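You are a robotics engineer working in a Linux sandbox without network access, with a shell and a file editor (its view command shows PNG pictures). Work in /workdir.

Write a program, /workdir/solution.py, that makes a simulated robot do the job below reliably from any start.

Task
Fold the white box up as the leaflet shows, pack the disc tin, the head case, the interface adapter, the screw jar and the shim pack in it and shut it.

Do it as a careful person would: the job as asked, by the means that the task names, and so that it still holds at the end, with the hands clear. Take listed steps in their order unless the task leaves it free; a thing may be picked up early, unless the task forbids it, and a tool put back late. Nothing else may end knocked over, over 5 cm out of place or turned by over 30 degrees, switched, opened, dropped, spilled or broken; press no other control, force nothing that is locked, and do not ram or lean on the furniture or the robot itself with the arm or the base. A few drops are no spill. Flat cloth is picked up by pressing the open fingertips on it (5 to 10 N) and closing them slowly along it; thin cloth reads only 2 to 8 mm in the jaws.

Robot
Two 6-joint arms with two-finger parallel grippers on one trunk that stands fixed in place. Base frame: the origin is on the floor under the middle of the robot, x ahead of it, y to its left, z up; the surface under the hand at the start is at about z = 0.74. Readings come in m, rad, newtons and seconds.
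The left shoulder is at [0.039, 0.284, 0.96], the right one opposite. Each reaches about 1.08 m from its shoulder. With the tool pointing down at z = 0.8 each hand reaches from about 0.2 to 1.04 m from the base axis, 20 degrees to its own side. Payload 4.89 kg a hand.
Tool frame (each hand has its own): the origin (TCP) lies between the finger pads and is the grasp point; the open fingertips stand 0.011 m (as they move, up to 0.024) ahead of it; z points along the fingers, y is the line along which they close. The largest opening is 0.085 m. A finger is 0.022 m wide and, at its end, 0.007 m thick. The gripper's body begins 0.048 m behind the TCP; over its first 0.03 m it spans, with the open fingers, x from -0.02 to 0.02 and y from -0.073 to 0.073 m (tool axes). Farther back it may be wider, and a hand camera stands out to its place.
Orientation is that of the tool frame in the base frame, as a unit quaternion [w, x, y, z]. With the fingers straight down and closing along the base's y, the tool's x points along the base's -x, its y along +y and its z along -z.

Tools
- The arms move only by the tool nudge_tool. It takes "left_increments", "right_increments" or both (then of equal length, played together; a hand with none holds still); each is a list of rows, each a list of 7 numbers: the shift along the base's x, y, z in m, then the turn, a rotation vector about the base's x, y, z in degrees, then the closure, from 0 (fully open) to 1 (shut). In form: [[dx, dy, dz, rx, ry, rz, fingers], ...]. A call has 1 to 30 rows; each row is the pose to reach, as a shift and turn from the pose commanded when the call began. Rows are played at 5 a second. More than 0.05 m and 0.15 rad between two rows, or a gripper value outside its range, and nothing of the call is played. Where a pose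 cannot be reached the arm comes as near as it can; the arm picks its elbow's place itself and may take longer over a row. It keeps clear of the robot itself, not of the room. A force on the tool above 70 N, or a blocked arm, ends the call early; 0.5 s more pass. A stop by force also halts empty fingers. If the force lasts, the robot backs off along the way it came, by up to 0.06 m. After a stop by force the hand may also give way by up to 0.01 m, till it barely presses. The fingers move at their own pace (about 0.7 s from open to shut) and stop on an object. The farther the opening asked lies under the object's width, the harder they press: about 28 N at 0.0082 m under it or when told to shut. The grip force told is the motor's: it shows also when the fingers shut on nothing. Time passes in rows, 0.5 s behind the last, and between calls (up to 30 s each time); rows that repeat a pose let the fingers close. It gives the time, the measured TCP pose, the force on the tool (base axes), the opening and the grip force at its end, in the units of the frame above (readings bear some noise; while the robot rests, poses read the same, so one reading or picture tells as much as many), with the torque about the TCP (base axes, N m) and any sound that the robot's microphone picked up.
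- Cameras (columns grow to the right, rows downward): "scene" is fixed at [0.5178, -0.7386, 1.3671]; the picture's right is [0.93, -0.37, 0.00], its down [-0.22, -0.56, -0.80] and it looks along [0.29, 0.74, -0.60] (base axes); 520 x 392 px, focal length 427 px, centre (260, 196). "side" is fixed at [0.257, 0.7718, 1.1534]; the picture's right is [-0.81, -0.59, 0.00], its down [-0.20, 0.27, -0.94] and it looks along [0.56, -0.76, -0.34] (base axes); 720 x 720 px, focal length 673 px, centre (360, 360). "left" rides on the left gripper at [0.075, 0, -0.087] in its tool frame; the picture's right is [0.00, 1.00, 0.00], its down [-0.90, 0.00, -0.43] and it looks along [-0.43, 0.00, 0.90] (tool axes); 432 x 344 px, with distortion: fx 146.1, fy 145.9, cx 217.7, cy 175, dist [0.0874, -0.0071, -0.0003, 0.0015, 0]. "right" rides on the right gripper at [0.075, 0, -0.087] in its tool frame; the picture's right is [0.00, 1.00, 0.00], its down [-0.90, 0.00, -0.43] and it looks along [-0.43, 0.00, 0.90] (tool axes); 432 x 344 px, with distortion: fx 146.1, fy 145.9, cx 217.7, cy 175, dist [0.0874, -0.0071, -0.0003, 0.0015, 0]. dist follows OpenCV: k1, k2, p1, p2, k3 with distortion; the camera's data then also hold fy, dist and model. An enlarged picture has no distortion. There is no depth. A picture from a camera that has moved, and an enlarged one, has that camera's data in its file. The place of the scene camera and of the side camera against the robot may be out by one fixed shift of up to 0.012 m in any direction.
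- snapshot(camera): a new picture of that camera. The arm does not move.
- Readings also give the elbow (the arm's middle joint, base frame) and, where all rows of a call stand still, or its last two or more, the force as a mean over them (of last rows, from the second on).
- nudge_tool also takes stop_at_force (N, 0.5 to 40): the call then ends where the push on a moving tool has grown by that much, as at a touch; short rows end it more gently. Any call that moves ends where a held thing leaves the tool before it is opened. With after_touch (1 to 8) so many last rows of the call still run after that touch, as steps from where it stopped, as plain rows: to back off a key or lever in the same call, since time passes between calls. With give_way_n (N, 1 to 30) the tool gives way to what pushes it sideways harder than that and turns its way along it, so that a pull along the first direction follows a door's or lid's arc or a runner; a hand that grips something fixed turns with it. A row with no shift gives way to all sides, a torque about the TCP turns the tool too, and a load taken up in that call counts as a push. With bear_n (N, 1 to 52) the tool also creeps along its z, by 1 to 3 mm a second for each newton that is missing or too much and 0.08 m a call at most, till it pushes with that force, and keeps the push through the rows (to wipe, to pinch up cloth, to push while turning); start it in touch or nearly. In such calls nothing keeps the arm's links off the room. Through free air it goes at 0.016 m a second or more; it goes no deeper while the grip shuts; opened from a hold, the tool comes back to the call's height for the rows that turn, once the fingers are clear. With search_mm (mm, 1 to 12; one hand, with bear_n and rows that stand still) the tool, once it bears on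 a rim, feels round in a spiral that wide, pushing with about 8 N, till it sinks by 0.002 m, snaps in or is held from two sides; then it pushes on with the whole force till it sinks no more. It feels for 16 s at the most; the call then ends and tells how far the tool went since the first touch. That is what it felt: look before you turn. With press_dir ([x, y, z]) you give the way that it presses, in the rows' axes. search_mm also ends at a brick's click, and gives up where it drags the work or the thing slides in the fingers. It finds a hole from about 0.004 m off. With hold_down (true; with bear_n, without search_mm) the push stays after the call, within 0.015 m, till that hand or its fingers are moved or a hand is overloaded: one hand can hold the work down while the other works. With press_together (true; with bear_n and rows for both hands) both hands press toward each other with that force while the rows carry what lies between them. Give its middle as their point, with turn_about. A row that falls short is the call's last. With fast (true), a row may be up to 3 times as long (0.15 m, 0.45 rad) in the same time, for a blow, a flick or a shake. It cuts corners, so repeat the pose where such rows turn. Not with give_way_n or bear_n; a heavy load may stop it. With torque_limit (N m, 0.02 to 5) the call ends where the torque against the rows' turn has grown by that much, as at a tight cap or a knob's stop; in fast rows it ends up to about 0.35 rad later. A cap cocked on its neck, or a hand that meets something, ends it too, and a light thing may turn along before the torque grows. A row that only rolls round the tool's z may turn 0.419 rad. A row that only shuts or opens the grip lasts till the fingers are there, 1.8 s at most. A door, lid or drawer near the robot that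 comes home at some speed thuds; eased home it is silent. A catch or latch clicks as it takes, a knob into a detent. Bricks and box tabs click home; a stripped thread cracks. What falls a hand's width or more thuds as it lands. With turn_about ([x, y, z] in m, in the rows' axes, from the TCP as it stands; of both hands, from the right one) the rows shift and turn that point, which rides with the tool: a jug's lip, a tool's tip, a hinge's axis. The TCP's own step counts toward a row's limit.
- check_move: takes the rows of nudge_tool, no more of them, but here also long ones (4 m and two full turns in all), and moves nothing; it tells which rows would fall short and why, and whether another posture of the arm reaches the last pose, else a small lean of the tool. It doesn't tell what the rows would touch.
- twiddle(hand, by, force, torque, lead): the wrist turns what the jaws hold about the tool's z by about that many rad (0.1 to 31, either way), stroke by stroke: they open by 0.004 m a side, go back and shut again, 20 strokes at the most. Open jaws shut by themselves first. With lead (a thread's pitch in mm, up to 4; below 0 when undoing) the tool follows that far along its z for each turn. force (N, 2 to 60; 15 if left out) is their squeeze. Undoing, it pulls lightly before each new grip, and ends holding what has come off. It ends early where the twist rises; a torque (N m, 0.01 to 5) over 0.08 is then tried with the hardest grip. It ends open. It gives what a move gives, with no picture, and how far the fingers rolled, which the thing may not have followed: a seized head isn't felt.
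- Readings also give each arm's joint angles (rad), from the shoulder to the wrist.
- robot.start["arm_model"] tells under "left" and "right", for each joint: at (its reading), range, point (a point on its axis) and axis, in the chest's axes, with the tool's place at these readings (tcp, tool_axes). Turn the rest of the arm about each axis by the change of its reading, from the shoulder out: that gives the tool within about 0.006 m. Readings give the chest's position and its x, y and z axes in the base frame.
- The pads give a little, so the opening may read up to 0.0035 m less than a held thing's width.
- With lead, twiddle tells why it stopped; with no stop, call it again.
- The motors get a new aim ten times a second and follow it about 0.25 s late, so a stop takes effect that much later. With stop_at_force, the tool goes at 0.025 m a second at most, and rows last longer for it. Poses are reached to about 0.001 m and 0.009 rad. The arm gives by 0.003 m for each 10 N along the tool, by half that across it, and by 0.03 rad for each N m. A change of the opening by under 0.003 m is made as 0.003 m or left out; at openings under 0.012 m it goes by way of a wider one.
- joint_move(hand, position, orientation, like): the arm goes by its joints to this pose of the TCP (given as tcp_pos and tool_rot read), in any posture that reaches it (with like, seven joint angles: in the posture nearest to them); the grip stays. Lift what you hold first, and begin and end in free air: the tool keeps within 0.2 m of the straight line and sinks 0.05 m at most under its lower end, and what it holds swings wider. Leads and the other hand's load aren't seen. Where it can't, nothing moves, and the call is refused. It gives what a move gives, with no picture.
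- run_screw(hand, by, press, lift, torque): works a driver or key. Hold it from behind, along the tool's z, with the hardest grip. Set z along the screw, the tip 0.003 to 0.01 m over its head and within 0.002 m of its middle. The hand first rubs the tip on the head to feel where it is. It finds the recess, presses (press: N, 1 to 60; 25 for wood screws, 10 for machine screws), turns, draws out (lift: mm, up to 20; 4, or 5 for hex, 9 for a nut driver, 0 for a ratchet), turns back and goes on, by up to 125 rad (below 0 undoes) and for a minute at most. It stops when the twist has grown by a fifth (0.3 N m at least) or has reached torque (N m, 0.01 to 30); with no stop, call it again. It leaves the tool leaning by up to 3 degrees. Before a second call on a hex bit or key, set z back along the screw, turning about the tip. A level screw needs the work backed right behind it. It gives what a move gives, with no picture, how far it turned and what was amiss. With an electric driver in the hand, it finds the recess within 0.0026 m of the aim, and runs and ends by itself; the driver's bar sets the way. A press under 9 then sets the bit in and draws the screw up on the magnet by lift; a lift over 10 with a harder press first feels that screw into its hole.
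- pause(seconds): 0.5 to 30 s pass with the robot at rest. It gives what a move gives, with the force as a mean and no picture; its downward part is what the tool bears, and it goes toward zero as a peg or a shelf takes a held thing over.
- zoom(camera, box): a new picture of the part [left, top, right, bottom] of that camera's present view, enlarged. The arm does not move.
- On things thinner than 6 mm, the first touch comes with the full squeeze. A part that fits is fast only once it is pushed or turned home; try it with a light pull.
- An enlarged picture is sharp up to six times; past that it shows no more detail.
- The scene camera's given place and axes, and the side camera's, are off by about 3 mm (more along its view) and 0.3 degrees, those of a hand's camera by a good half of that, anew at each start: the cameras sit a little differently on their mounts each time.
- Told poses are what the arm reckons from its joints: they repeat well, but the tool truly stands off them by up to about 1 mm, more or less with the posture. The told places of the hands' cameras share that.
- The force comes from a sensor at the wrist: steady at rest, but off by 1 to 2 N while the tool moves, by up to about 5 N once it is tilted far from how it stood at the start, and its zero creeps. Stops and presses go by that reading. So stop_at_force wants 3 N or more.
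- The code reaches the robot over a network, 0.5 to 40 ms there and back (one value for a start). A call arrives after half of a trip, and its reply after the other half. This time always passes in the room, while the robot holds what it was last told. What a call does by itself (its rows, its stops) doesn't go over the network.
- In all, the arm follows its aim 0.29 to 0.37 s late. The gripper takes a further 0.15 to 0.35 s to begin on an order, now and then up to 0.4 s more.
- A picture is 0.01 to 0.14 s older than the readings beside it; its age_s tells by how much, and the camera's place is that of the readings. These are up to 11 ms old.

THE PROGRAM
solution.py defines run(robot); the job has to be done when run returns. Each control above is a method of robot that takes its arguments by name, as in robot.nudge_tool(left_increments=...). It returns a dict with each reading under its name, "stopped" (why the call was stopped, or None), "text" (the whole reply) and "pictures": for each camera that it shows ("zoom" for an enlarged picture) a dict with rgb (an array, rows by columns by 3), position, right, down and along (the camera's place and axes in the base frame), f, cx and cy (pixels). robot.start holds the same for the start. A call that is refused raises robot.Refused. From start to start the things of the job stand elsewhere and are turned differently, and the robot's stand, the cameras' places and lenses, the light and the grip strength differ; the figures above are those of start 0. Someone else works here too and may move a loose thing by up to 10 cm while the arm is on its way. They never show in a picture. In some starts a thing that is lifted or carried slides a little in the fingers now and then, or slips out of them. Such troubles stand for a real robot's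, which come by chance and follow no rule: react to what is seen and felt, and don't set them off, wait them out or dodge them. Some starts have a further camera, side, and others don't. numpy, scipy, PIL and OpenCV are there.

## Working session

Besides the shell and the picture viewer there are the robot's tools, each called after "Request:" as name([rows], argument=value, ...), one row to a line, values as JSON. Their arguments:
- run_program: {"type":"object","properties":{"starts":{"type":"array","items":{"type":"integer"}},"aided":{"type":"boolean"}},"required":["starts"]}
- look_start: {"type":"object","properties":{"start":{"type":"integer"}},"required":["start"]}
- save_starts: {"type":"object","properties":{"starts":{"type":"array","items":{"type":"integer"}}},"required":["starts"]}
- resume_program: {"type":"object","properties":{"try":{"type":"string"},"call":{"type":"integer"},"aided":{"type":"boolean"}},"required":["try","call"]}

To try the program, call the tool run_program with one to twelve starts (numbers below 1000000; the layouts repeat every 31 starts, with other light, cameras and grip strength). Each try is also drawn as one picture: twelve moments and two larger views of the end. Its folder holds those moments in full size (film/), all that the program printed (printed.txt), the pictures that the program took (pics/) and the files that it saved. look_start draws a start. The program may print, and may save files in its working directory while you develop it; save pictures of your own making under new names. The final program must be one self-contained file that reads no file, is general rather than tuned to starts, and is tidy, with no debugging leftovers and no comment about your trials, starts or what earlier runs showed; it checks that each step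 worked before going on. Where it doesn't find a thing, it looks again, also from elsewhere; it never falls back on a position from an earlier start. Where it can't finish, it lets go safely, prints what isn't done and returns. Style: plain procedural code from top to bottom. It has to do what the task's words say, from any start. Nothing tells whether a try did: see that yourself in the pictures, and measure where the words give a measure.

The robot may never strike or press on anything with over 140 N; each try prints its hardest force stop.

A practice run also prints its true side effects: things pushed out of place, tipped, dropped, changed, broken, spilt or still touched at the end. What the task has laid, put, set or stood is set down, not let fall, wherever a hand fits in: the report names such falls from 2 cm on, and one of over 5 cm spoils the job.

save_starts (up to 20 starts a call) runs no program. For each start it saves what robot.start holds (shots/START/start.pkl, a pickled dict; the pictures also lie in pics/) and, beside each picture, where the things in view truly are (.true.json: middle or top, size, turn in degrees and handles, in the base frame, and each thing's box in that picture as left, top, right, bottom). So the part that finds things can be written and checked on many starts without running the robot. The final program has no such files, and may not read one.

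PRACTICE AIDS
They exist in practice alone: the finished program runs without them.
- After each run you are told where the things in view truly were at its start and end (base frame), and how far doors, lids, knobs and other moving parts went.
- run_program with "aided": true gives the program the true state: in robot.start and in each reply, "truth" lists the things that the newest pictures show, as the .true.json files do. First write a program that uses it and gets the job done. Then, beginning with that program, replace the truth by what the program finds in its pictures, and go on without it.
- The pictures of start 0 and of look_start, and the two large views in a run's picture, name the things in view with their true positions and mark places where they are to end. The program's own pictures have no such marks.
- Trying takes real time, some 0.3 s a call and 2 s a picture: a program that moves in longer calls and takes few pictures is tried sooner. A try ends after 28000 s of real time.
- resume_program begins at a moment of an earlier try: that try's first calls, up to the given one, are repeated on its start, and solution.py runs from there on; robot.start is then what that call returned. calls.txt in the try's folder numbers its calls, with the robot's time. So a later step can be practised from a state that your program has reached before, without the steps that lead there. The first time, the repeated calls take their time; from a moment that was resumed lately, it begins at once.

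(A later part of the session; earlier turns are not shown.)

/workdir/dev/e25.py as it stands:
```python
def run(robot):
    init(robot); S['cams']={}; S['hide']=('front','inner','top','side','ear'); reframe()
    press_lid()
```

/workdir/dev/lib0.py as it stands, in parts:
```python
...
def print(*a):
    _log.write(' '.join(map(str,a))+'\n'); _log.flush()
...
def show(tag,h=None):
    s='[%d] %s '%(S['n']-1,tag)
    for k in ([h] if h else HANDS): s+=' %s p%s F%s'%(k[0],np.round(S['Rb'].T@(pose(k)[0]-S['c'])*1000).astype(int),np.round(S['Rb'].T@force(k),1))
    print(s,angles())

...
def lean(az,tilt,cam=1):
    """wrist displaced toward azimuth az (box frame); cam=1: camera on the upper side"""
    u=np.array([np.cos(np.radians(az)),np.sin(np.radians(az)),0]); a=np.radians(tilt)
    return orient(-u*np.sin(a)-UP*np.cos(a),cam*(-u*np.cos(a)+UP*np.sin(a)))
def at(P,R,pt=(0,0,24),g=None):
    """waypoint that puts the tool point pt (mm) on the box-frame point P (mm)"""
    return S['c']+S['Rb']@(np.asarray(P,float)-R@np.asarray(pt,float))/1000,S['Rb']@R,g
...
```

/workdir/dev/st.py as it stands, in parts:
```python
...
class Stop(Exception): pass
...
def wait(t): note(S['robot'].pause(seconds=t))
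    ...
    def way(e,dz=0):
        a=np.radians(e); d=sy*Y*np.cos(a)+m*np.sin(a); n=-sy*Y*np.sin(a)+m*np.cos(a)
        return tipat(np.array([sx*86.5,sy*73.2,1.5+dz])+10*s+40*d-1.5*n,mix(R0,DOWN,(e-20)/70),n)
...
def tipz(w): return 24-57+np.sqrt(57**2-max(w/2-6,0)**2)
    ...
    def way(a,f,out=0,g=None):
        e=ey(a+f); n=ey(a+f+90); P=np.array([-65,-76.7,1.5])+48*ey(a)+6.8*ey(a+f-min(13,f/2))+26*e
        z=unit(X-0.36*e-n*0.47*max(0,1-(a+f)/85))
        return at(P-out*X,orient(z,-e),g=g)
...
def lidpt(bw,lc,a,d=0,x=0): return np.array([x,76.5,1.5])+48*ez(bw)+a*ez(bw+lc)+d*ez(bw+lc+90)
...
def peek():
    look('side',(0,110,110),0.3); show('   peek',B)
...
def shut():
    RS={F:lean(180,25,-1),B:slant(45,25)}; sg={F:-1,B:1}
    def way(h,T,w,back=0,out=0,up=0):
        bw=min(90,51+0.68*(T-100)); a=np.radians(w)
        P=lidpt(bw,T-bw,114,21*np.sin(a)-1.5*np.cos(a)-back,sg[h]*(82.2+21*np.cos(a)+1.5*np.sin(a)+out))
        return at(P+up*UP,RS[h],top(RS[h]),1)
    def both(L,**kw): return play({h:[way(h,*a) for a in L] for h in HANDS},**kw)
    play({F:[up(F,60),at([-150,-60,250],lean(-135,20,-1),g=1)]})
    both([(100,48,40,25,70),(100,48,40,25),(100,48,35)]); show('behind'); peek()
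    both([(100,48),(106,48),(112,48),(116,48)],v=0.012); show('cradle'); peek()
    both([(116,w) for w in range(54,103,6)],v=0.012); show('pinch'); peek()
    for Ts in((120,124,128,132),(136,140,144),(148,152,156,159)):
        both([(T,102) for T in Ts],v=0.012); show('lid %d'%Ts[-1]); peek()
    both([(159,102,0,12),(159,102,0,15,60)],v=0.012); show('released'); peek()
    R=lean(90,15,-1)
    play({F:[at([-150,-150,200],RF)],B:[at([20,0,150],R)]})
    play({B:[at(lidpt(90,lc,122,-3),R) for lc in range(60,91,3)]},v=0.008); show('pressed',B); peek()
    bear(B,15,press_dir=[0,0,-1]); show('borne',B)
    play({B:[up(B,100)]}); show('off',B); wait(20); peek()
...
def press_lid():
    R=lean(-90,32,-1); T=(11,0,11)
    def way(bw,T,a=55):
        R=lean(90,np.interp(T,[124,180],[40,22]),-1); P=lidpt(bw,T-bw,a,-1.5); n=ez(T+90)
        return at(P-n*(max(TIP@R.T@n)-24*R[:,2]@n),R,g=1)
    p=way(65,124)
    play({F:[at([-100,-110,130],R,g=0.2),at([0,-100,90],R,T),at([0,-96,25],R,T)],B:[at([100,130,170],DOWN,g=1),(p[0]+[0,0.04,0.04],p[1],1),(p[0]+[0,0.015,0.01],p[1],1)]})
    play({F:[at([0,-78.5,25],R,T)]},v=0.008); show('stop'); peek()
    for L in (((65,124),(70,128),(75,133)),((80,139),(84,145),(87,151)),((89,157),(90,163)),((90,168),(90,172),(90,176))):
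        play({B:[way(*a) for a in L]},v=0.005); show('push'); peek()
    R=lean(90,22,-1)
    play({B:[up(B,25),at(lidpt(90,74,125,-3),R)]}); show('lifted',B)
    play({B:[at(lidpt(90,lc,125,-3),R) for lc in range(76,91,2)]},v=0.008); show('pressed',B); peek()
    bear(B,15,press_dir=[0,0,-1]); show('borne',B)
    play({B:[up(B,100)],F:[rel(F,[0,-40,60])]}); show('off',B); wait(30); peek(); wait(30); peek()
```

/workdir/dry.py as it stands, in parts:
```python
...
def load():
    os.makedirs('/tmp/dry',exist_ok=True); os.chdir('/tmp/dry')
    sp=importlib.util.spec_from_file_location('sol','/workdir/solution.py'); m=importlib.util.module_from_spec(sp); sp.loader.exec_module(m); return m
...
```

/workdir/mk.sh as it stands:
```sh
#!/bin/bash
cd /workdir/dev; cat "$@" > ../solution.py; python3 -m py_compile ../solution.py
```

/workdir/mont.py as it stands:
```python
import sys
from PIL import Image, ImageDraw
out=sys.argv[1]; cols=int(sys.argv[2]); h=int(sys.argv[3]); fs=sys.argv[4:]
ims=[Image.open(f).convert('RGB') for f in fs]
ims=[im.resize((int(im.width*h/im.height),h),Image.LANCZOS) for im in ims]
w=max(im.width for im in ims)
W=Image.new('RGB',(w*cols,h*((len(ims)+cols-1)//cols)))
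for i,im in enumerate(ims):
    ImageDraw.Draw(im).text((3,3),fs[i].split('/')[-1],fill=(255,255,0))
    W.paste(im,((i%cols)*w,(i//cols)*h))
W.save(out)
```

Request:
resume_program(try="035_start1", call=166, aided=true)

```text
start 1: the program ran to its end; ended at 449 s after 21 calls; force stops 0; side effects: none; picture: runs/036_start1/film.png
truly, at the start (base frame, m): white box middle [0.762, -0.059, 0.741], turned -4.0 degrees; disc tin middle [0.851, 0.344, 0.748], turned -104.0 degrees; white box inside top [0.762, -0.057, 0.743], turned -4.0 degrees; head case middle [0.949, 0.269, 0.749], turned 97.0 degrees; interface adapter middle [0.648, -0.348, 0.748], turned -95.0 degrees; screw jar middle [0.916, -0.324, 0.75], turned 75.0 degrees; shim pack middle [0.614, -0.242, 0.748], turned 46.0 degrees; white box inner wall middle [0.752, -0.214, 0.741], turned to 0.0 degrees (shut 90.0, open 0.0); white box wall top middle [0.754, -0.187, 0.741], turned to -0.0 degrees (shut 90.0, open 0.0); white box front wall middle [0.755, -0.16, 0.741], turned to -0.0 degrees (shut 90.0, open 0.0); white box left front ear middle [0.645, -0.154, 0.741], turned to -0.0 degrees (shut 90.0, open 0.0); white box right front ear middle [0.866, -0.169, 0.741], turned to -0.0 degrees (shut 90.0, open 0.0); white box left lid wing middle [0.676, 0.146, 0.741], turned to 0.0 degrees (shut 90.0, open 0.0); white box left back ear middle [0.659, 0.048, 0.741], turned to 0.0 degrees (shut 90.0, open 0.0); white box left side middle [0.652, -0.052, 0.741], turned to 0.0 degrees (shut 90.0, open 0.0); white box lid middle [0.775, 0.137, 0.741], turned to 0.0 degrees (shut 90.0, open 0.0)
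truly, at the end (base frame, m): white box middle [0.642, 0.006, 0.741], turned 2.0 degrees; disc tin middle [0.851, 0.344, 0.748], turned -104.0 degrees; head case middle [0.949, 0.269, 0.749], turned 97.0 degrees; interface adapter middle [0.648, -0.348, 0.748], turned -95.0 degrees; screw jar middle [0.916, -0.324, 0.75], turned 75.0 degrees; shim pack middle [0.614, -0.242, 0.748], turned 46.0 degrees; white box wall top middle [0.644, -0.068, 0.789], turned to 91.1 degrees (shut 90.0, open 0.0); white box front wall middle [0.644, -0.071, 0.766], turned to 89.4 degrees (shut 90.0, open 0.0); white box inner wall middle [0.644, -0.064, 0.766], turned to 88.1 degrees (shut 90.0, open 0.0); white box lid flap middle [0.644, -0.056, 0.767], turned to 101.7 degrees (shut 90.0, open 0.0); white box lid middle [0.641, 0.01, 0.788], turned to 90.8 degrees (shut 90.0, open 0.0); white box left lid wing middle [0.559, 0.005, 0.769], turned to 87.7 degrees (shut 90.0, open 0.0); white box right lid wing middle [0.724, 0.01, 0.769], turned to 87.7 degrees (shut 90.0, open 0.0); white box left side middle [0.555, 0.003, 0.766], turned to 89.5 degrees (shut 90.0, open 0.0); white box right side middle [0.728, 0.009, 0.766], turned to 89.4 degrees (shut 90.0, open 0.0); white box back wall middle [0.639, 0.082, 0.766], turned to 90.7 degrees (shut 90.0, open 0.0)
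truly, parts that move: white box inner wall turns from 90 (shut) to 0 (open) degrees: 0 at the start, 0 to 97.3 on the way, 88.1 at the end; white box wall top turns from 90 (shut) to 0 (open) degrees: -0 at the start, -0 to 91.1 on the way, 91.1 at the end; white box front wall turns from 90 (shut) to 0 (open) degrees: -0 at the start, -0 to 90.5 on the way, 89.4 at the end; white box left front ear turns from 90 (shut) to 0 (open) degrees: -0 at the start, -0 to -0 on the way, -0 at the end; white box right front ear turns from 90 (shut) to 0 (open) degrees: -0 at the start, -0 to -0 on the way, -0 at the end; white box left lid wing turns from 90 (shut) to 0 (open) degrees: 0 at the start, 0 to 90.7 on the way, 87.7 at the end; white box left back ear turns from 90 (shut) to 0 (open) degrees: 0 at the start, 0 to 108.8 on the way, 96.7 at the end; white box left side turns from 90 (shut) to 0 (open) degrees: 0 at the start, 0 to 89.5 on the way, 89.5 at the end
```

```bash
cd /workdir; R=$(ls -d runs/* | tail -1); grep -v peek $R/log.txt; tail -2 $R/log.txt; python3 mont.py m.png 4 300 $R/pics/*zoom.png
```

```text
[2] stop  l p[  1 100 122] F[-1.4 -0.2  1.6] r p[ -1 -73  29] F[ 2.8 -3.2  1.6] ([0.642, 0.004, 0.742], 2.0, 0) BaWa 65, LeLiWi 83, Li 59, LiFl 102, RiLiWi 83
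[5] push  l p[  3  83 126] F[-6.  40.  36.6] r p[ -1 -78  29] F[  3.  -21.    0.7] ([0.644, -0.002, 0.744], 1.0, 2) BaWa 69, LeLiWi 83, Li 59, LiFl 102, RiLiWi 83
[7] push  l p[-3 30 83] F[-0.6  1.3  4.1] r p[ -2 -72  29] F[ 2.5 -3.3  2. ] ([0.642, 0.005, 0.741], 2.0, 0) BaWa 91, LeLiWi 87, Li 85, LiFl 102, RiLiWi 87
[9] push  l p[ 0 36 89] F[-0.2 -0.7  0.9] r p[ -2 -72  29] F[ 2.2 -1.6  1.4] ([0.642, 0.006, 0.741], 2.0, 0) BaWa 91, LeLiWi 87, Li 85, LiFl 102, RiLiWi 87
[11] push  l p[ 0 31 82] F[0.4 0.9 4.4] r p[ -2 -72  29] F[ 2.5 -1.7  1.9] ([0.642, 0.006, 0.741], 2.0, 0) BaWa 91, LeLiWi 87, Li 86, LiFl 102, RiLiWi 87
[13] lifted  l p[ -1 -34 107] F[-0.6 -0.5  0.9] ([0.641, 0.006, 0.741], 2.0, 0) BaWa 91, LeLiWi 87, Li 86, LiFl 102, RiLiWi 87
[14] pressed  l p[  0 -39  77] F[-0.7 -0.9  4.1] ([0.641, 0.006, 0.741], 2.0, 0) BaWa 91, LeLiWi 88, Li 90, LiFl 102, RiLiWi 88
[16] borne  l p[  0 -39  74] F[-3.7  0.6 14.5] ([0.642, 0.006, 0.742], 2.0, 0) BaWa 91, LeLiWi 88, Li 91, LiFl 102, RiLiWi 88
[17] off  l p[  0 -39 167] F[-0.8 -0.1  0.9] ([0.642, 0.006, 0.741], 2.0, 0) BaWa 91, LeLiWi 88, Li 91, LiFl 102, RiLiWi 88
[19]    peek  l p[  0 -39 167] F[-0.  -0.2  0.8] ([0.642, 0.006, 0.741], 2.0, 0) BaWa 91, LeLiWi 88, Li 91, LiFl 102, RiLiWi 88
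[21]    peek  l p[  0 -39 167] F[-0.2 -0.2  0.7] ([0.642, 0.006, 0.741], 2.0, 0) BaWa 91, LeLiWi 88, Li 91, LiFl 102, RiLiWi 88
```

View /workdir/m.png

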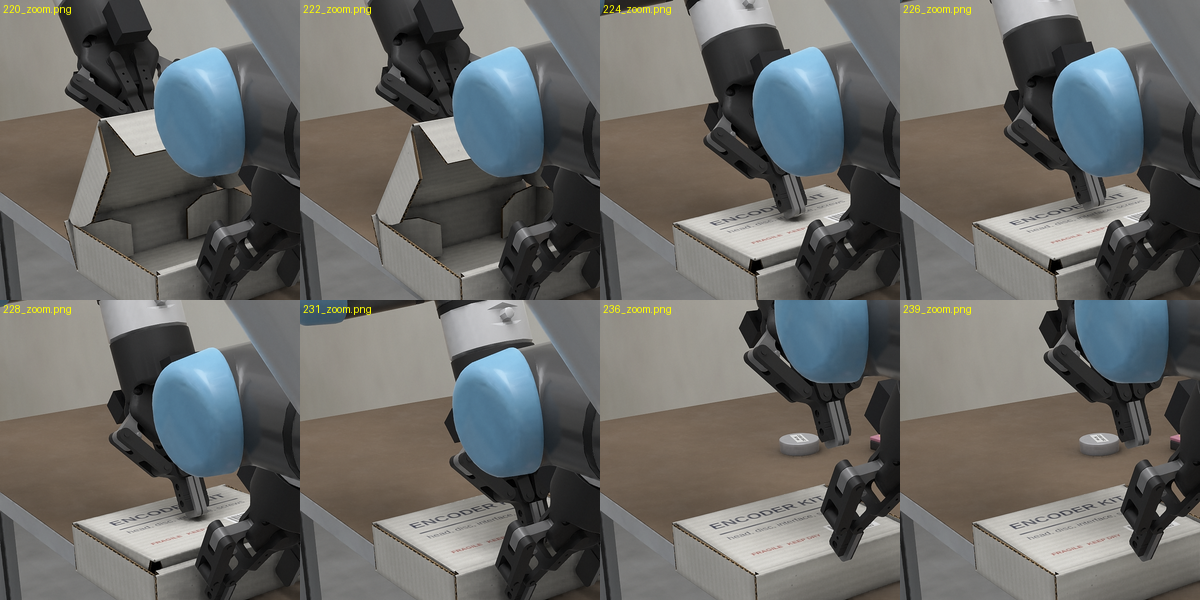

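```bash
cd /workdir; python3 - <<'E'
s=open('dev/st.py').read()
s=s.replace("R=lean(-90,32,-1); T=(11,0,11)","R=lean(-90,32,-1); T=(-11,0,tipz(68))").replace("def way(bw,T,a=55)","def way(bw,T,a=38)")
s=s.replace("(((65,124),(70,128),(75,133)),((80,139),(84,145),(87,151)),((89,157),(90,163)),((90,168),(90,172),(90,176)))","(((65,124),(68,126)),((71,128),),((75,132),),((80,137),),((84,143),),((87,149),),((90,156),))")
s=s.replace("show('push'); peek()","show('push')").replace("at(lidpt(90,74,125,-3),R)]}); show('lifted',B)","at(lidpt(90,56,120,-3),R)]}); show('lifted',B); peek()").replace("for lc in range(76,91,2)]},v=0.008)","for lc in range(60,91,3)]},v=0.008)").replace("wait(30); peek(); wait(30); peek()","wait(5); peek()")
open('dev/st.py','w').write(s)
E
sed -i "s/S\['hide'\]=('front','inner','top','side','ear')/S['hide']=('front','side','right')/" dev/e25.py
./mk.sh lib0.py st.py e25.py; python3 dry.py 0.643 -0.019 2
```

```text
calls 19 time 25
```

Request:
resume_program(try="035_start1", call=166, aided=true)

```text
start 1: the program ran to its end; ended at 394 s after 19 calls; force stops 0; side effects: none; picture: runs/037_start1/film.png
truly, at the start (base frame, m): white box middle [0.762, -0.059, 0.741], turned -4.0 degrees; disc tin middle [0.851, 0.344, 0.748], turned -104.0 degrees; white box inside top [0.762, -0.057, 0.743], turned -4.0 degrees; head case middle [0.949, 0.269, 0.749], turned 97.0 degrees; interface adapter middle [0.648, -0.348, 0.748], turned -95.0 degrees; screw jar middle [0.916, -0.324, 0.75], turned 75.0 degrees; shim pack middle [0.614, -0.242, 0.748], turned 46.0 degrees; white box inner wall middle [0.752, -0.214, 0.741], turned to 0.0 degrees (shut 90.0, open 0.0); white box wall top middle [0.754, -0.187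, 0.741], turned to -0.0 degrees (shut 90.0, open 0.0); white box front wall middle [0.755, -0.16, 0.741], turned to -0.0 degrees (shut 90.0, open 0.0); white box left front ear middle [0.645, -0.154, 0.741], turned to -0.0 degrees (shut 90.0, open 0.0); white box right front ear middle [0.866, -0.169, 0.741], turned to -0.0 degrees (shut 90.0, open 0.0); white box left lid wing middle [0.676, 0.146, 0.741], turned to 0.0 degrees (shut 90.0, open 0.0); white box left back ear middle [0.659, 0.048, 0.741], turned to 0.0 degrees (shut 90.0, open 0.0); white box left side middle [0.652, -0.052, 0.741], turned to 0.0 degrees (shut 90.0, open 0.0); white box lid middle [0.775, 0.137, 0.741], turned to 0.0 degrees (shut 90.0, open 0.0)
truly, at the end (base frame, m): white box middle [0.643, -0.019, 0.741], turned 2.0 degrees; disc tin middle [0.851, 0.344, 0.748], turned -104.0 degrees; head case middle [0.949, 0.269, 0.749], turned 97.0 degrees; interface adapter middle [0.648, -0.348, 0.748], turned -95.0 degrees; screw jar middle [0.916, -0.324, 0.75], turned 75.0 degrees; shim pack middle [0.614, -0.242, 0.748], turned 46.0 degrees; white box wall top middle [0.646, -0.092, 0.79], turned to 81.9 degrees (shut 90.0, open 0.0); white box front wall middle [0.646, -0.096, 0.766], turned to 89.5 degrees (shut 90.0, open 0.0); white box inner wall middle [0.646, -0.088, 0.767], turned to 97.1 degrees (shut 90.0, open 0.0); white box lid flap middle [0.645, -0.08, 0.763], turned to 101.9 degrees (shut 90.0, open 0.0); white box right front ear middle [0.703, -0.09, 0.766], turned to 89.6 degrees (shut 90.0, open 0.0); white box lid middle [0.643, -0.014, 0.786], turned to 92.3 degrees (shut 90.0, open 0.0); white box right lid wing middle [0.726, -0.013, 0.767], turned to 87.8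 degrees (shut 90.0, open 0.0); white box left lid wing middle [0.56, -0.019, 0.767], turned to 87.8 degrees (shut 90.0, open 0.0); white box right side middle [0.73, -0.016, 0.766], turned to 89.8 degrees (shut 90.0, open 0.0); white box left side middle [0.557, -0.022, 0.766], turned to 89.8 degrees (shut 90.0, open 0.0)
truly, parts that move: white box inner wall turns from 90 (shut) to 0 (open) degrees: 0 at the start, 0 to 97.3 on the way, 97.1 at the end; white box wall top turns from 90 (shut) to 0 (open) degrees: -0 at the start, -0 to 81.9 on the way, 81.9 at the end; white box front wall turns from 90 (shut) to 0 (open) degrees: -0 at the start, -0 to 90.5 on the way, 89.5 at the end; white box left front ear turns from 90 (shut) to 0 (open) degrees: -0 at the start, -0 to -0 on the way, -0 at the end; white box right front ear turns from 90 (shut) to 0 (open) degrees: -0 at the start, -0 to 90.9 on the way, 89.6 at the end; white box left lid wing turns from 90 (shut) to 0 (open) degrees: 0 at the start, 0 to 87.8 on the way, 87.8 at the end; white box left back ear turns from 90 (shut) to 0 (open) degrees: 0 at the start, 0 to 108.3 on the way, 96.7 at the end; white box left side turns from 90 (shut) to 0 (open) degrees: 0 at the start, 0 to 89.8 on the way, 89.8 at the end
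```

```bash
cd /workdir; R=$(ls -d runs/* | tail -1); grep -v peek $R/log.txt; tail -1 $R/log.txt; python3 mont.py m.png 4 300 $R/pics/*zoom.png
```

```text
[2] stop  l p[  0 109 108] F[-0.6 -1.3  1.9] r p[  0 -96  33] F[ 2.3 -1.7  1.1] ([0.643, -0.019, 0.741], 2.0, 0) BaWa 65, InWa 97, LeBaEa 97, LeLiWi 83, Li 59, LiFl 102?, WaTo 82
[5] push  l p[ 0 92 98] F[-1.2  2.5  2.5] r p[  0 -97  33] F[ 2.4 -4.6  1.3] ([0.643, -0.02, 0.742], 2.0, 0) BaWa 65, InWa 97, LeBaEa 97, LeLiWi 83, Li 60, LiFl 102?, WaTo 82
[6] push  l p[ 0 89 99] F[-1.   6.8  4.7] r p[  0 -99  33] F[ 1.9 -7.9  1. ] ([0.644, -0.021, 0.742], 2.0, 0) BaWa 66, InWa 97, LeBaEa 98, LeLiWi 83, Li 60, LiFl 102?, WaTo 82
[7] push  l p[  1  84 100] F[-0.2 17.   9.6] r p[   0 -101   33] F[  2.7 -15.    0.3] ([0.644, -0.024, 0.742], 2.0, 1) BaWa 67, InWa 97, LeBaEa 103, LeLiWi 83, Li 59, LiFl 102?, WaTo 82
[8] push  l p[-1 67 95] F[0.3 2.5 6.1] r p[  0 -99  33] F[ 1.9 -6.3  3.7] ([0.643, -0.022, 0.741], 2.0, 0) BaWa 81, InWa 97, LeBaEa 108, LeLiWi 85, Li 58, LiFl 102?, WaTo 82
[9] push  l p[ 0 66 95] F[-2.   2.6  9.4] r p[  0 -99  33] F[ 2.6 -5.8  3.2] ([0.643, -0.022, 0.741], 2.0, 0) BaWa 82, InWa 97, LeBaEa 108, LeLiWi 86, Li 59, LiFl 102?, WaTo 82
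[10] push  l p[ 0 59 90] F[-0.3  1.7  6.1] r p[  0 -99  33] F[ 2.1 -6.3  3.3] ([0.643, -0.022, 0.741], 2.0, 0) BaWa 85, InWa 97, LeBaEa 97, LeLiWi 86?, Li 64, LiFl 102, WaTo 82
[11] push  l p[ 0 56 89] F[-0.3  0.9  7.9] r p[  0 -98  33] F[ 2.4 -5.5  3.1] ([0.643, -0.022, 0.741], 2.0, 0) BaWa 87, InWa 97, LeBaEa 97, LeLiWi 86?, Li 67, LiFl 102, WaTo 82
[12] lifted  l p[ -1 -13 138] F[-0.6  0.1  0.9] ([0.643, -0.019, 0.741], 2.0, 0) BaWa 87?, InWa 97, LeBaEa 97?, LeLiWi 87, Li 67, LiFl 102, WaTo 82
[14] pressed  l p[  0 -40  76] F[-1.  -1.8  4.6] ([0.643, -0.019, 0.741], 2.0, 0) BaWa 87?, InWa 97, LeBaEa 97?, LeLiWi 88, Li 90, LiFl 102, WaTo 82
[16] borne  l p[  0 -39  71] F[-3.7  0.4 14. ] ([0.643, -0.019, 0.741], 2.0, 0) BaWa 87?, InWa 97, LeBaEa 97?, LeLiWi 88, Li 92, LiFl 102, WaTo 82
[17] off  l p[  0 -39 165] F[-0.5 -0.8  0.4] ([0.643, -0.019, 0.741], 2.0, 0) BaWa 87?, InWa 97, LeBaEa 97?, LeLiWi 88, Li 92, LiFl 102, WaTo 82
[19]    peek  l p[  0 -39 164] F[-0.3 -0.2  0.8] ([0.643, -0.019, 0.741], 2.0, 0) BaWa 87?, InWa 97, LeBaEa 97?, LeLiWi 88, Li 92, LiFl 102, WaTo 82
```

```bash
cd /workdir
cat survey.py | head -40; cat ortho.py; ls shots/3/pics; python3 mont.py m.png 6 200 $(for i in 0 1 2 3 4 5 6 7 8 9 10 11; do ls shots/$i/pics/*left.png shots/$i/pics/*right.png; done)
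```

```text
import json,glob,pickle,os
import numpy as np
from PIL import Image
for s in range(31):
    T={}
    for f in glob.glob(f'shots/{s}/pics/*.true.json'):
        for t in json.load(open(f))['things']: T[t['name']]=t
    d=pickle.load(open(f'shots/{s}/start.pkl','rb'))
    b=T['white box']
    print(s,list(d['pictures']),'box',b['centre'],b['size'],b['yaw'],'L',d['left_tcp_pos'],'R',d['right_tcp_pos'],d['chest position'])
    print('    ',[(n,T[n]['centre'][:2],T[n]['size'],T[n]['yaw']) for n in T if not n.startswith('white box')])
ims=[Image.open(f'shots/{s}/pics/000_scene.png') for s in range(31)]
for k in range(2):
    W=Image.new('RGB',(520*4,392*4))
    for i,im in enumerate(ims[k*16:k*16+16]): W.paste(im.resize((520,392)),((i%4)*520,(i//4)*392))
    W.save(f'sheet{k}.png')
import pickle,sys,numpy as np,cv2
sys.path.insert(0,'dev')
def project(pic,P):
    d=np.asarray(P,float)-pic['position']; z=d@pic['along']; x=d@pic['right']/z; y=d@pic['down']/z
    if pic.get('dist') is not None:
        k1,k2,p1,p2,k3=pic['dist']; r2=x*x+y*y; s=1+k1*r2+k2*r2**2+k3*r2**3
        x,y=x*s+2*p1*x*y+p2*(r2+2*x*x),y*s+p1*(r2+2*y*y)+2*p2*x*y
    u=np.stack([pic['f']*x+pic['cx'],pic.get('fy',pic['f'])*y+pic['cy']],-1)
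    u[z<=0.01]=-1
    return u
def ortho(pic,x0,x1,y0,y1,res,z=0.74):
    X,Y=np.meshgrid(np.arange(x1,x0,-res),np.arange(y1,y0,-res),indexing='ij')
    u=project(pic,np.stack([X,Y,np.full_like(X,z)],-1)).astype(np.float32)-0.5
    return cv2.remap(pic['rgb'],u[...,0],u[...,1],cv2.INTER_LINEAR)
if __name__=='__main__':
    ims=[]
    for s in range(31):
        d=pickle.load(open(f'shots/{s}/start.pkl','rb'))
        im=ortho(d['pictures']['scene'],0.4,1.3,-0.6,0.6,0.004).copy()
        for x in np.arange(0.5,1.3,0.1): cv2.line(im,(0,int((1.3-x)/0.004)),(300,int((1.3-x)/0.004)),(255,255,0) if abs(x-0.6)<0.01 else (0,160,160),1) if abs(x-0.6)<0.01 or abs(x-1)<0.01 else None
        cv2.putText(im,str(s),(3,15),0,0.5,(255,0,0),2); ims.append(im[:225,:300])
    ims+= [ims[0]*0]*5
    cv2.imwrite('m.png',np.vstack([np.hstack(ims[i*6:i*6+6]) for i in range(6)])[:,:,::-1])
000_left.json
000_left.png
000_left.true.json
000_right.json
000_right.png
000_right.true.json
000_scene.json
000_scene.png
000_scene.true.json
000_side.json
000_side.png
000_side.true.json
```

View /workdir/m.png

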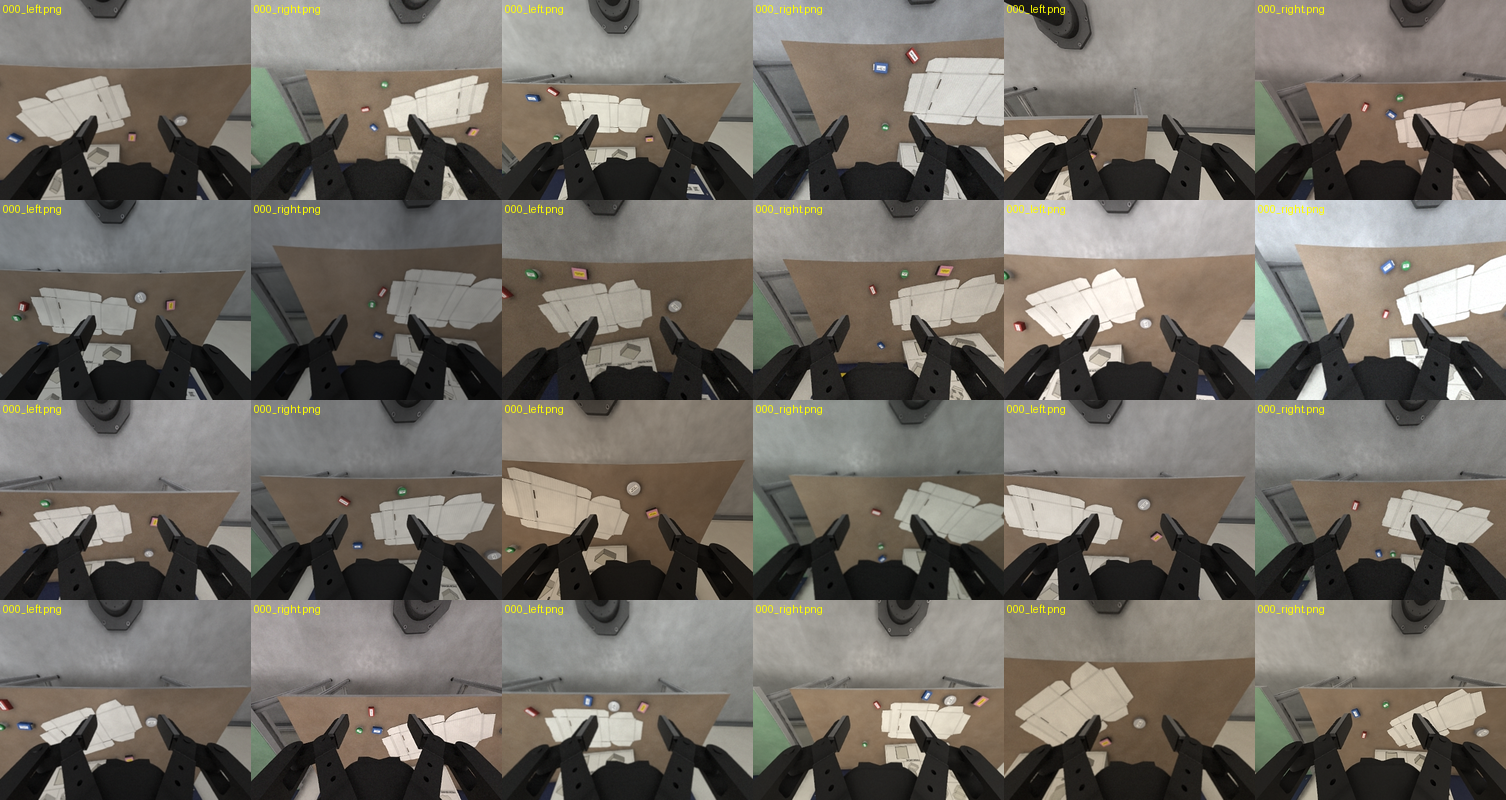

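```bash
cd /workdir; cat > /tmp/lay.py <<'E'
import json,glob,pickle
import numpy as np
L={}
for s in range(31):
    T={}
    for f in glob.glob(f'/workdir/shots/{s}/pics/*.true.json'):
        for t in json.load(open(f))['things']: T[t['name']]=t
    d=pickle.load(open(f'/workdir/shots/{s}/start.pkl','rb'))
    L[s]=T
    b=T['white box']
    print(s,'%.2f %.2f %4d |'%(*b['centre'][:2],b['yaw']),' '.join('%s %.2f %.2f'%(n.split()[-1][:3],*T[n]['centre'][:2]) if n in T else n[:3]+' ?' for n in('disc tin','head case','interface adapter','screw jar','shim pack')),'| L',np.round(d['left_tcp_pos'],2),'R',np.round(d['right_tcp_pos'],2),np.round(d['chest position'],3)[2],'side' in d['pictures'])
pickle.dump(L,open('/workdir/layouts.pkl','wb'))
E
python3 /tmp/lay.py; for f in runs/00[4-9]*/pics/*zoom.json runs/01[0-2]*/pics/*zoom.json; do python3 - $f <<'E'
import sys,json
from PIL import Image
d=json.load(open(sys.argv[1])); print(sys.argv[1],Image.open(sys.argv[1][:-4]+'png').size,round(d['f']),np.round(d['position'],2) if 0 else [round(x,2) for x in d['position']])
E
done | awk 'NR%4==1' | head -12
```

```text
0 0.77 0.02 -164 | tin 0.81 0.45 cas 0.92 0.22 ada 0.91 -0.35 jar 0.64 -0.29 pac 0.78 -0.39 | L [0.63 0.2  1.  ] R [ 0.61 -0.32  1.07] 0.96 True
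1 0.76 -0.06   -4 | tin 0.85 0.34 cas 0.95 0.27 ada 0.65 -0.35 jar 0.92 -0.32 pac 0.61 -0.24 | L [0.55 0.13 1.08] R [ 0.7  -0.35  0.99] 0.96 True
2 0.81 -0.03   11 | tin 0.94 0.46 cas 0.85 0.37 ada 0.73 -0.25 jar 0.64 -0.21 pac 0.69 -0.37 | L [0.39 0.61 1.01] R [ 0.57 -0.29  1.01] 0.96 True
3 0.79 -0.12   -6 | tin 0.69 0.21 cas 0.73 0.35 ada 0.99 -0.35 jar 0.79 -0.38 pac 0.73 -0.33 | L [0.61 0.14 1.04] R [ 0.69 -0.35  1.01] 0.96 True
4 0.80 0.02   10 | tin 0.76 0.42 cas 0.62 0.04 ada 1.08 -0.21 jar 0.63 -0.12 pac 0.70 -0.25 | L [0.65 0.22 1.01] R [ 0.65 -0.22  1.05] 0.96 True
5 0.81 -0.14   19 | tin 0.86 0.19 cas 0.86 0.30 ada 0.64 -0.38 jar 0.64 -0.31 pac 0.86 -0.38 | L [0.66 0.11 0.99] R [ 0.7  -0.4   1.02] 0.96 True
6 0.79 -0.09    8 | tin 0.97 0.33 cas 0.73 0.34 ada 0.93 -0.35 jar 0.62 -0.15 pac 0.67 -0.38 | L [0.52 0.2  1.01] R [ 0.59 -0.25  0.98] 0.96 True
7 0.76 -0.03  -18 | tin 0.67 0.29 cas 0.78 0.38 ada 1.09 -0.28 jar 0.97 -0.29 pac 0.74 -0.32 | L [0.64 0.27 0.99] R [ 0.6  -0.3   1.01] 0.96 True
8 0.77 -0.06  -14 | tin 0.69 0.35 cas 0.88 0.43 ada 1.01 -0.27 jar 1.00 -0.19 pac 0.68 -0.37 | L [0.59 0.29 1.  ] R [ 0.58 -0.25  1.  ] 0.96 True
9 0.83 -0.14   21 | tin 0.74 0.21 cas 1.01 0.10 ada 0.75 -0.36 jar 0.75 -0.45 pac 0.65 -0.39 | L [0.55 0.09 0.99] R [ 0.52 -0.36  0.98] 0.96 True
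10 0.79 -0.01   -2 | tin 0.64 0.15 cas 0.64 0.29 ada 0.61 0.03 jar 0.97 -0.31 pac 0.66 -0.22 | L [0.52 0.22 1.02] R [ 0.52 -0.21  1.08] 0.96 True
11 0.81 -0.09   33 | tin 0.83 0.23 cas 0.95 0.07 ada 0.71 -0.45 jar 0.66 -0.29 pac 0.87 -0.42 | L [0.65 0.19 0.97] R [ 0.53 -0.31  1.05] 0.96 True
12 0.79 -0.06  -31 | tin 0.70 0.18 cas 0.94 0.29 ada 0.71 -0.33 jar 0.92 -0.42 pac 0.83 -0.34 | L [0.59 0.12 1.01] R [ 0.7  -0.35  1.02] 0.96 True
13 0.80 0.00  -13 | tin 0.86 0.39 cas 0.68 0.20 ada 0.81 -0.27 jar 0.74 -0.21 pac 0.86 -0.35 | L [0.53 0.19 0.98] R [ 0.64 -0.25  1.02] 0.96 True
14 0.81 -0.04    1 | tin 0.79 0.37 cas 1.08 0.23 ada 0.68 -0.30 jar 0.64 -0.20 pac 0.63 -0.12 | L [0.56 0.2  0.97] R [ 0.62 -0.25  1.02] 0.96 True
15 0.82 -0.13    1 | tin 0.72 0.36 cas 0.88 0.40 ada 0.64 0.06 jar 0.68 -0.36 pac 0.96 -0.31 | L [0.54 0.16 1.08] R [ 0.69 -0.25  1.03] 0.96 True
16 0.82 0.01   10 | tin 0.72 0.38 cas 0.83 0.41 ada 0.98 -0.26 jar 0.88 -0.32 pac 0.73 -0.23 | L [0.71 0.25 0.99] R [ 0.39 -0.61  0.97] 0.96 True
17 0.81 -0.14    0 | tin 0.76 0.23 cas 0.93 0.24 ada 1.00 -0.21 jar 0.67 -0.45 pac 0.63 -0.13 | L [0.57 0.23 0.99] R [ 0.64 -0.34  1.04] 0.96 True
18 0.75 -0.11   -9 | tin 0.69 0.34 cas 0.63 0.07 ada 0.93 -0.26 jar 0.70 -0.37 pac 1.06 -0.31 | L [0.55 0.12 1.03] R [ 0.62 -0.38  1.05] 0.96 True
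19 0.77 0.02  -38 | tin 0.72 0.35 cas 0.73 0.25 ada 0.98 -0.09 jar 0.71 -0.29 pac 0.82 -0.33 | L [0.56 0.28 1.01] R [ 0.66 -0.34  0.99] 0.96 True
20 0.76 0.08   23 | tin 0.89 0.36 cas 0.81 0.46 ada 0.69 -0.16 jar 0.91 -0.22 pac 0.93 -0.07 | L [0.6  0.25 1.02] R [ 0.72 -0.3   1.  ] 0.96 True
21 0.82 -0.09   19 | tin 0.82 0.28 cas 0.69 0.33 ada 0.68 -0.41 jar 0.97 -0.25 pac 0.77 -0.35 | L [0.63 0.18 1.04] R [ 0.53 -0.34  0.99] 0.96 True
22 0.74 -0.04    3 | tin 0.71 0.34 cas 0.93 0.20 ada 0.69 -0.32 jar 0.63 -0.26 pac 0.85 -0.36 | L [0.59 0.15 1.08] R [ 0.66 -0.4   1.04] 0.96 True
23 0.80 -0.07    0 | tin 0.76 0.31 cas 0.84 0.30 ada 0.76 -0.41 jar 0.87 -0.41 pac 0.64 -0.24 | L [0.65 0.26 1.06] R [ 0.66 -0.4   1.05] 0.96 True
24 0.78 -0.03  -30 | tin 0.92 0.34 cas 0.78 0.33 ada 0.97 -0.37 jar 0.71 -0.42 pac 1.02 -0.17 | L [0.64 0.28 0.98] R [ 0.51 -0.22  1.01] 0.96 True
25 0.83 -0.06    2 | tin 0.66 0.33 cas 0.83 0.34 ada 0.65 -0.16 jar 0.87 -0.28 pac 0.93 -0.34 | L [0.61 0.19 1.01] R [ 0.68 -0.38  1.05] 0.96 True
26 0.82 -0.19   25 | tin 0.96 0.24 cas 0.73 0.21 ada 0.80 -0.46 jar 1.02 -0.17 pac 0.91 -0.43 | L [0.55 0.12 1.02] R [ 0.66 -0.36  1.08] 0.96 True
27 0.73 0.17 -152 | tin 0.85 0.42 cas 1.06 0.33 ada 0.73 -0.26 jar 0.65 -0.06 pac 0.65 -0.18 | L [0.59 0.31 0.99] R [ 0.53 -0.18  1.  ] 0.96 True
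28 0.81 0.11   18 | tin 0.62 0.14 cas 0.65 0.47 ada 0.79 -0.12 jar 0.78 -0.24 pac 0.63 -0.28 | L [0.65 0.23 0.99] R [ 0.61 -0.26  1.03] 0.96 True
29 0.84 -0.10   27 | tin 0.71 0.30 cas 0.89 0.33 ada 0.71 -0.32 jar 0.87 -0.37 pac 0.70 -0.23 | L [0.55 0.12 1.08] R [ 0.64 -0.37  1.  ] 0.96 True
30 0.76 -0.06  151 | tin 0.81 0.28 cas 0.94 0.39 ada 0.69 -0.41 jar 0.76 -0.41 pac 0.88 -0.23 | L [0.67 0.18 0.99] R [ 0.52 -0.22  1.08] 0.96 True
runs/004_start1/pics/003_zoom.json (432, 343) 423 [0.73, 0.13, 1.15]
runs/004_start1/pics/014_zoom.json (720, 720) 2044 [0.21, -0.73, 1.13]
runs/005_start1/pics/034_zoom.json (720, 720) 2566 [0.21, -0.73, 1.13]
runs/006_start1/pics/065_zoom.json (720, 720) 2566 [0.21, -0.73, 1.13]
runs/008_start1/pics/009_zoom.json (720, 720) 2566 [0.21, -0.73, 1.13]
runs/009_start1/pics/012_zoom.json (720, 720) 2566 [0.21, -0.73, 1.13]
runs/012_start23/pics/032_zoom.json (720, 720) 4648 [0.24, 1.08, 1.15]
```

```bash
cd /workdir; python3 ortho.py
```

```text
(no output)
```

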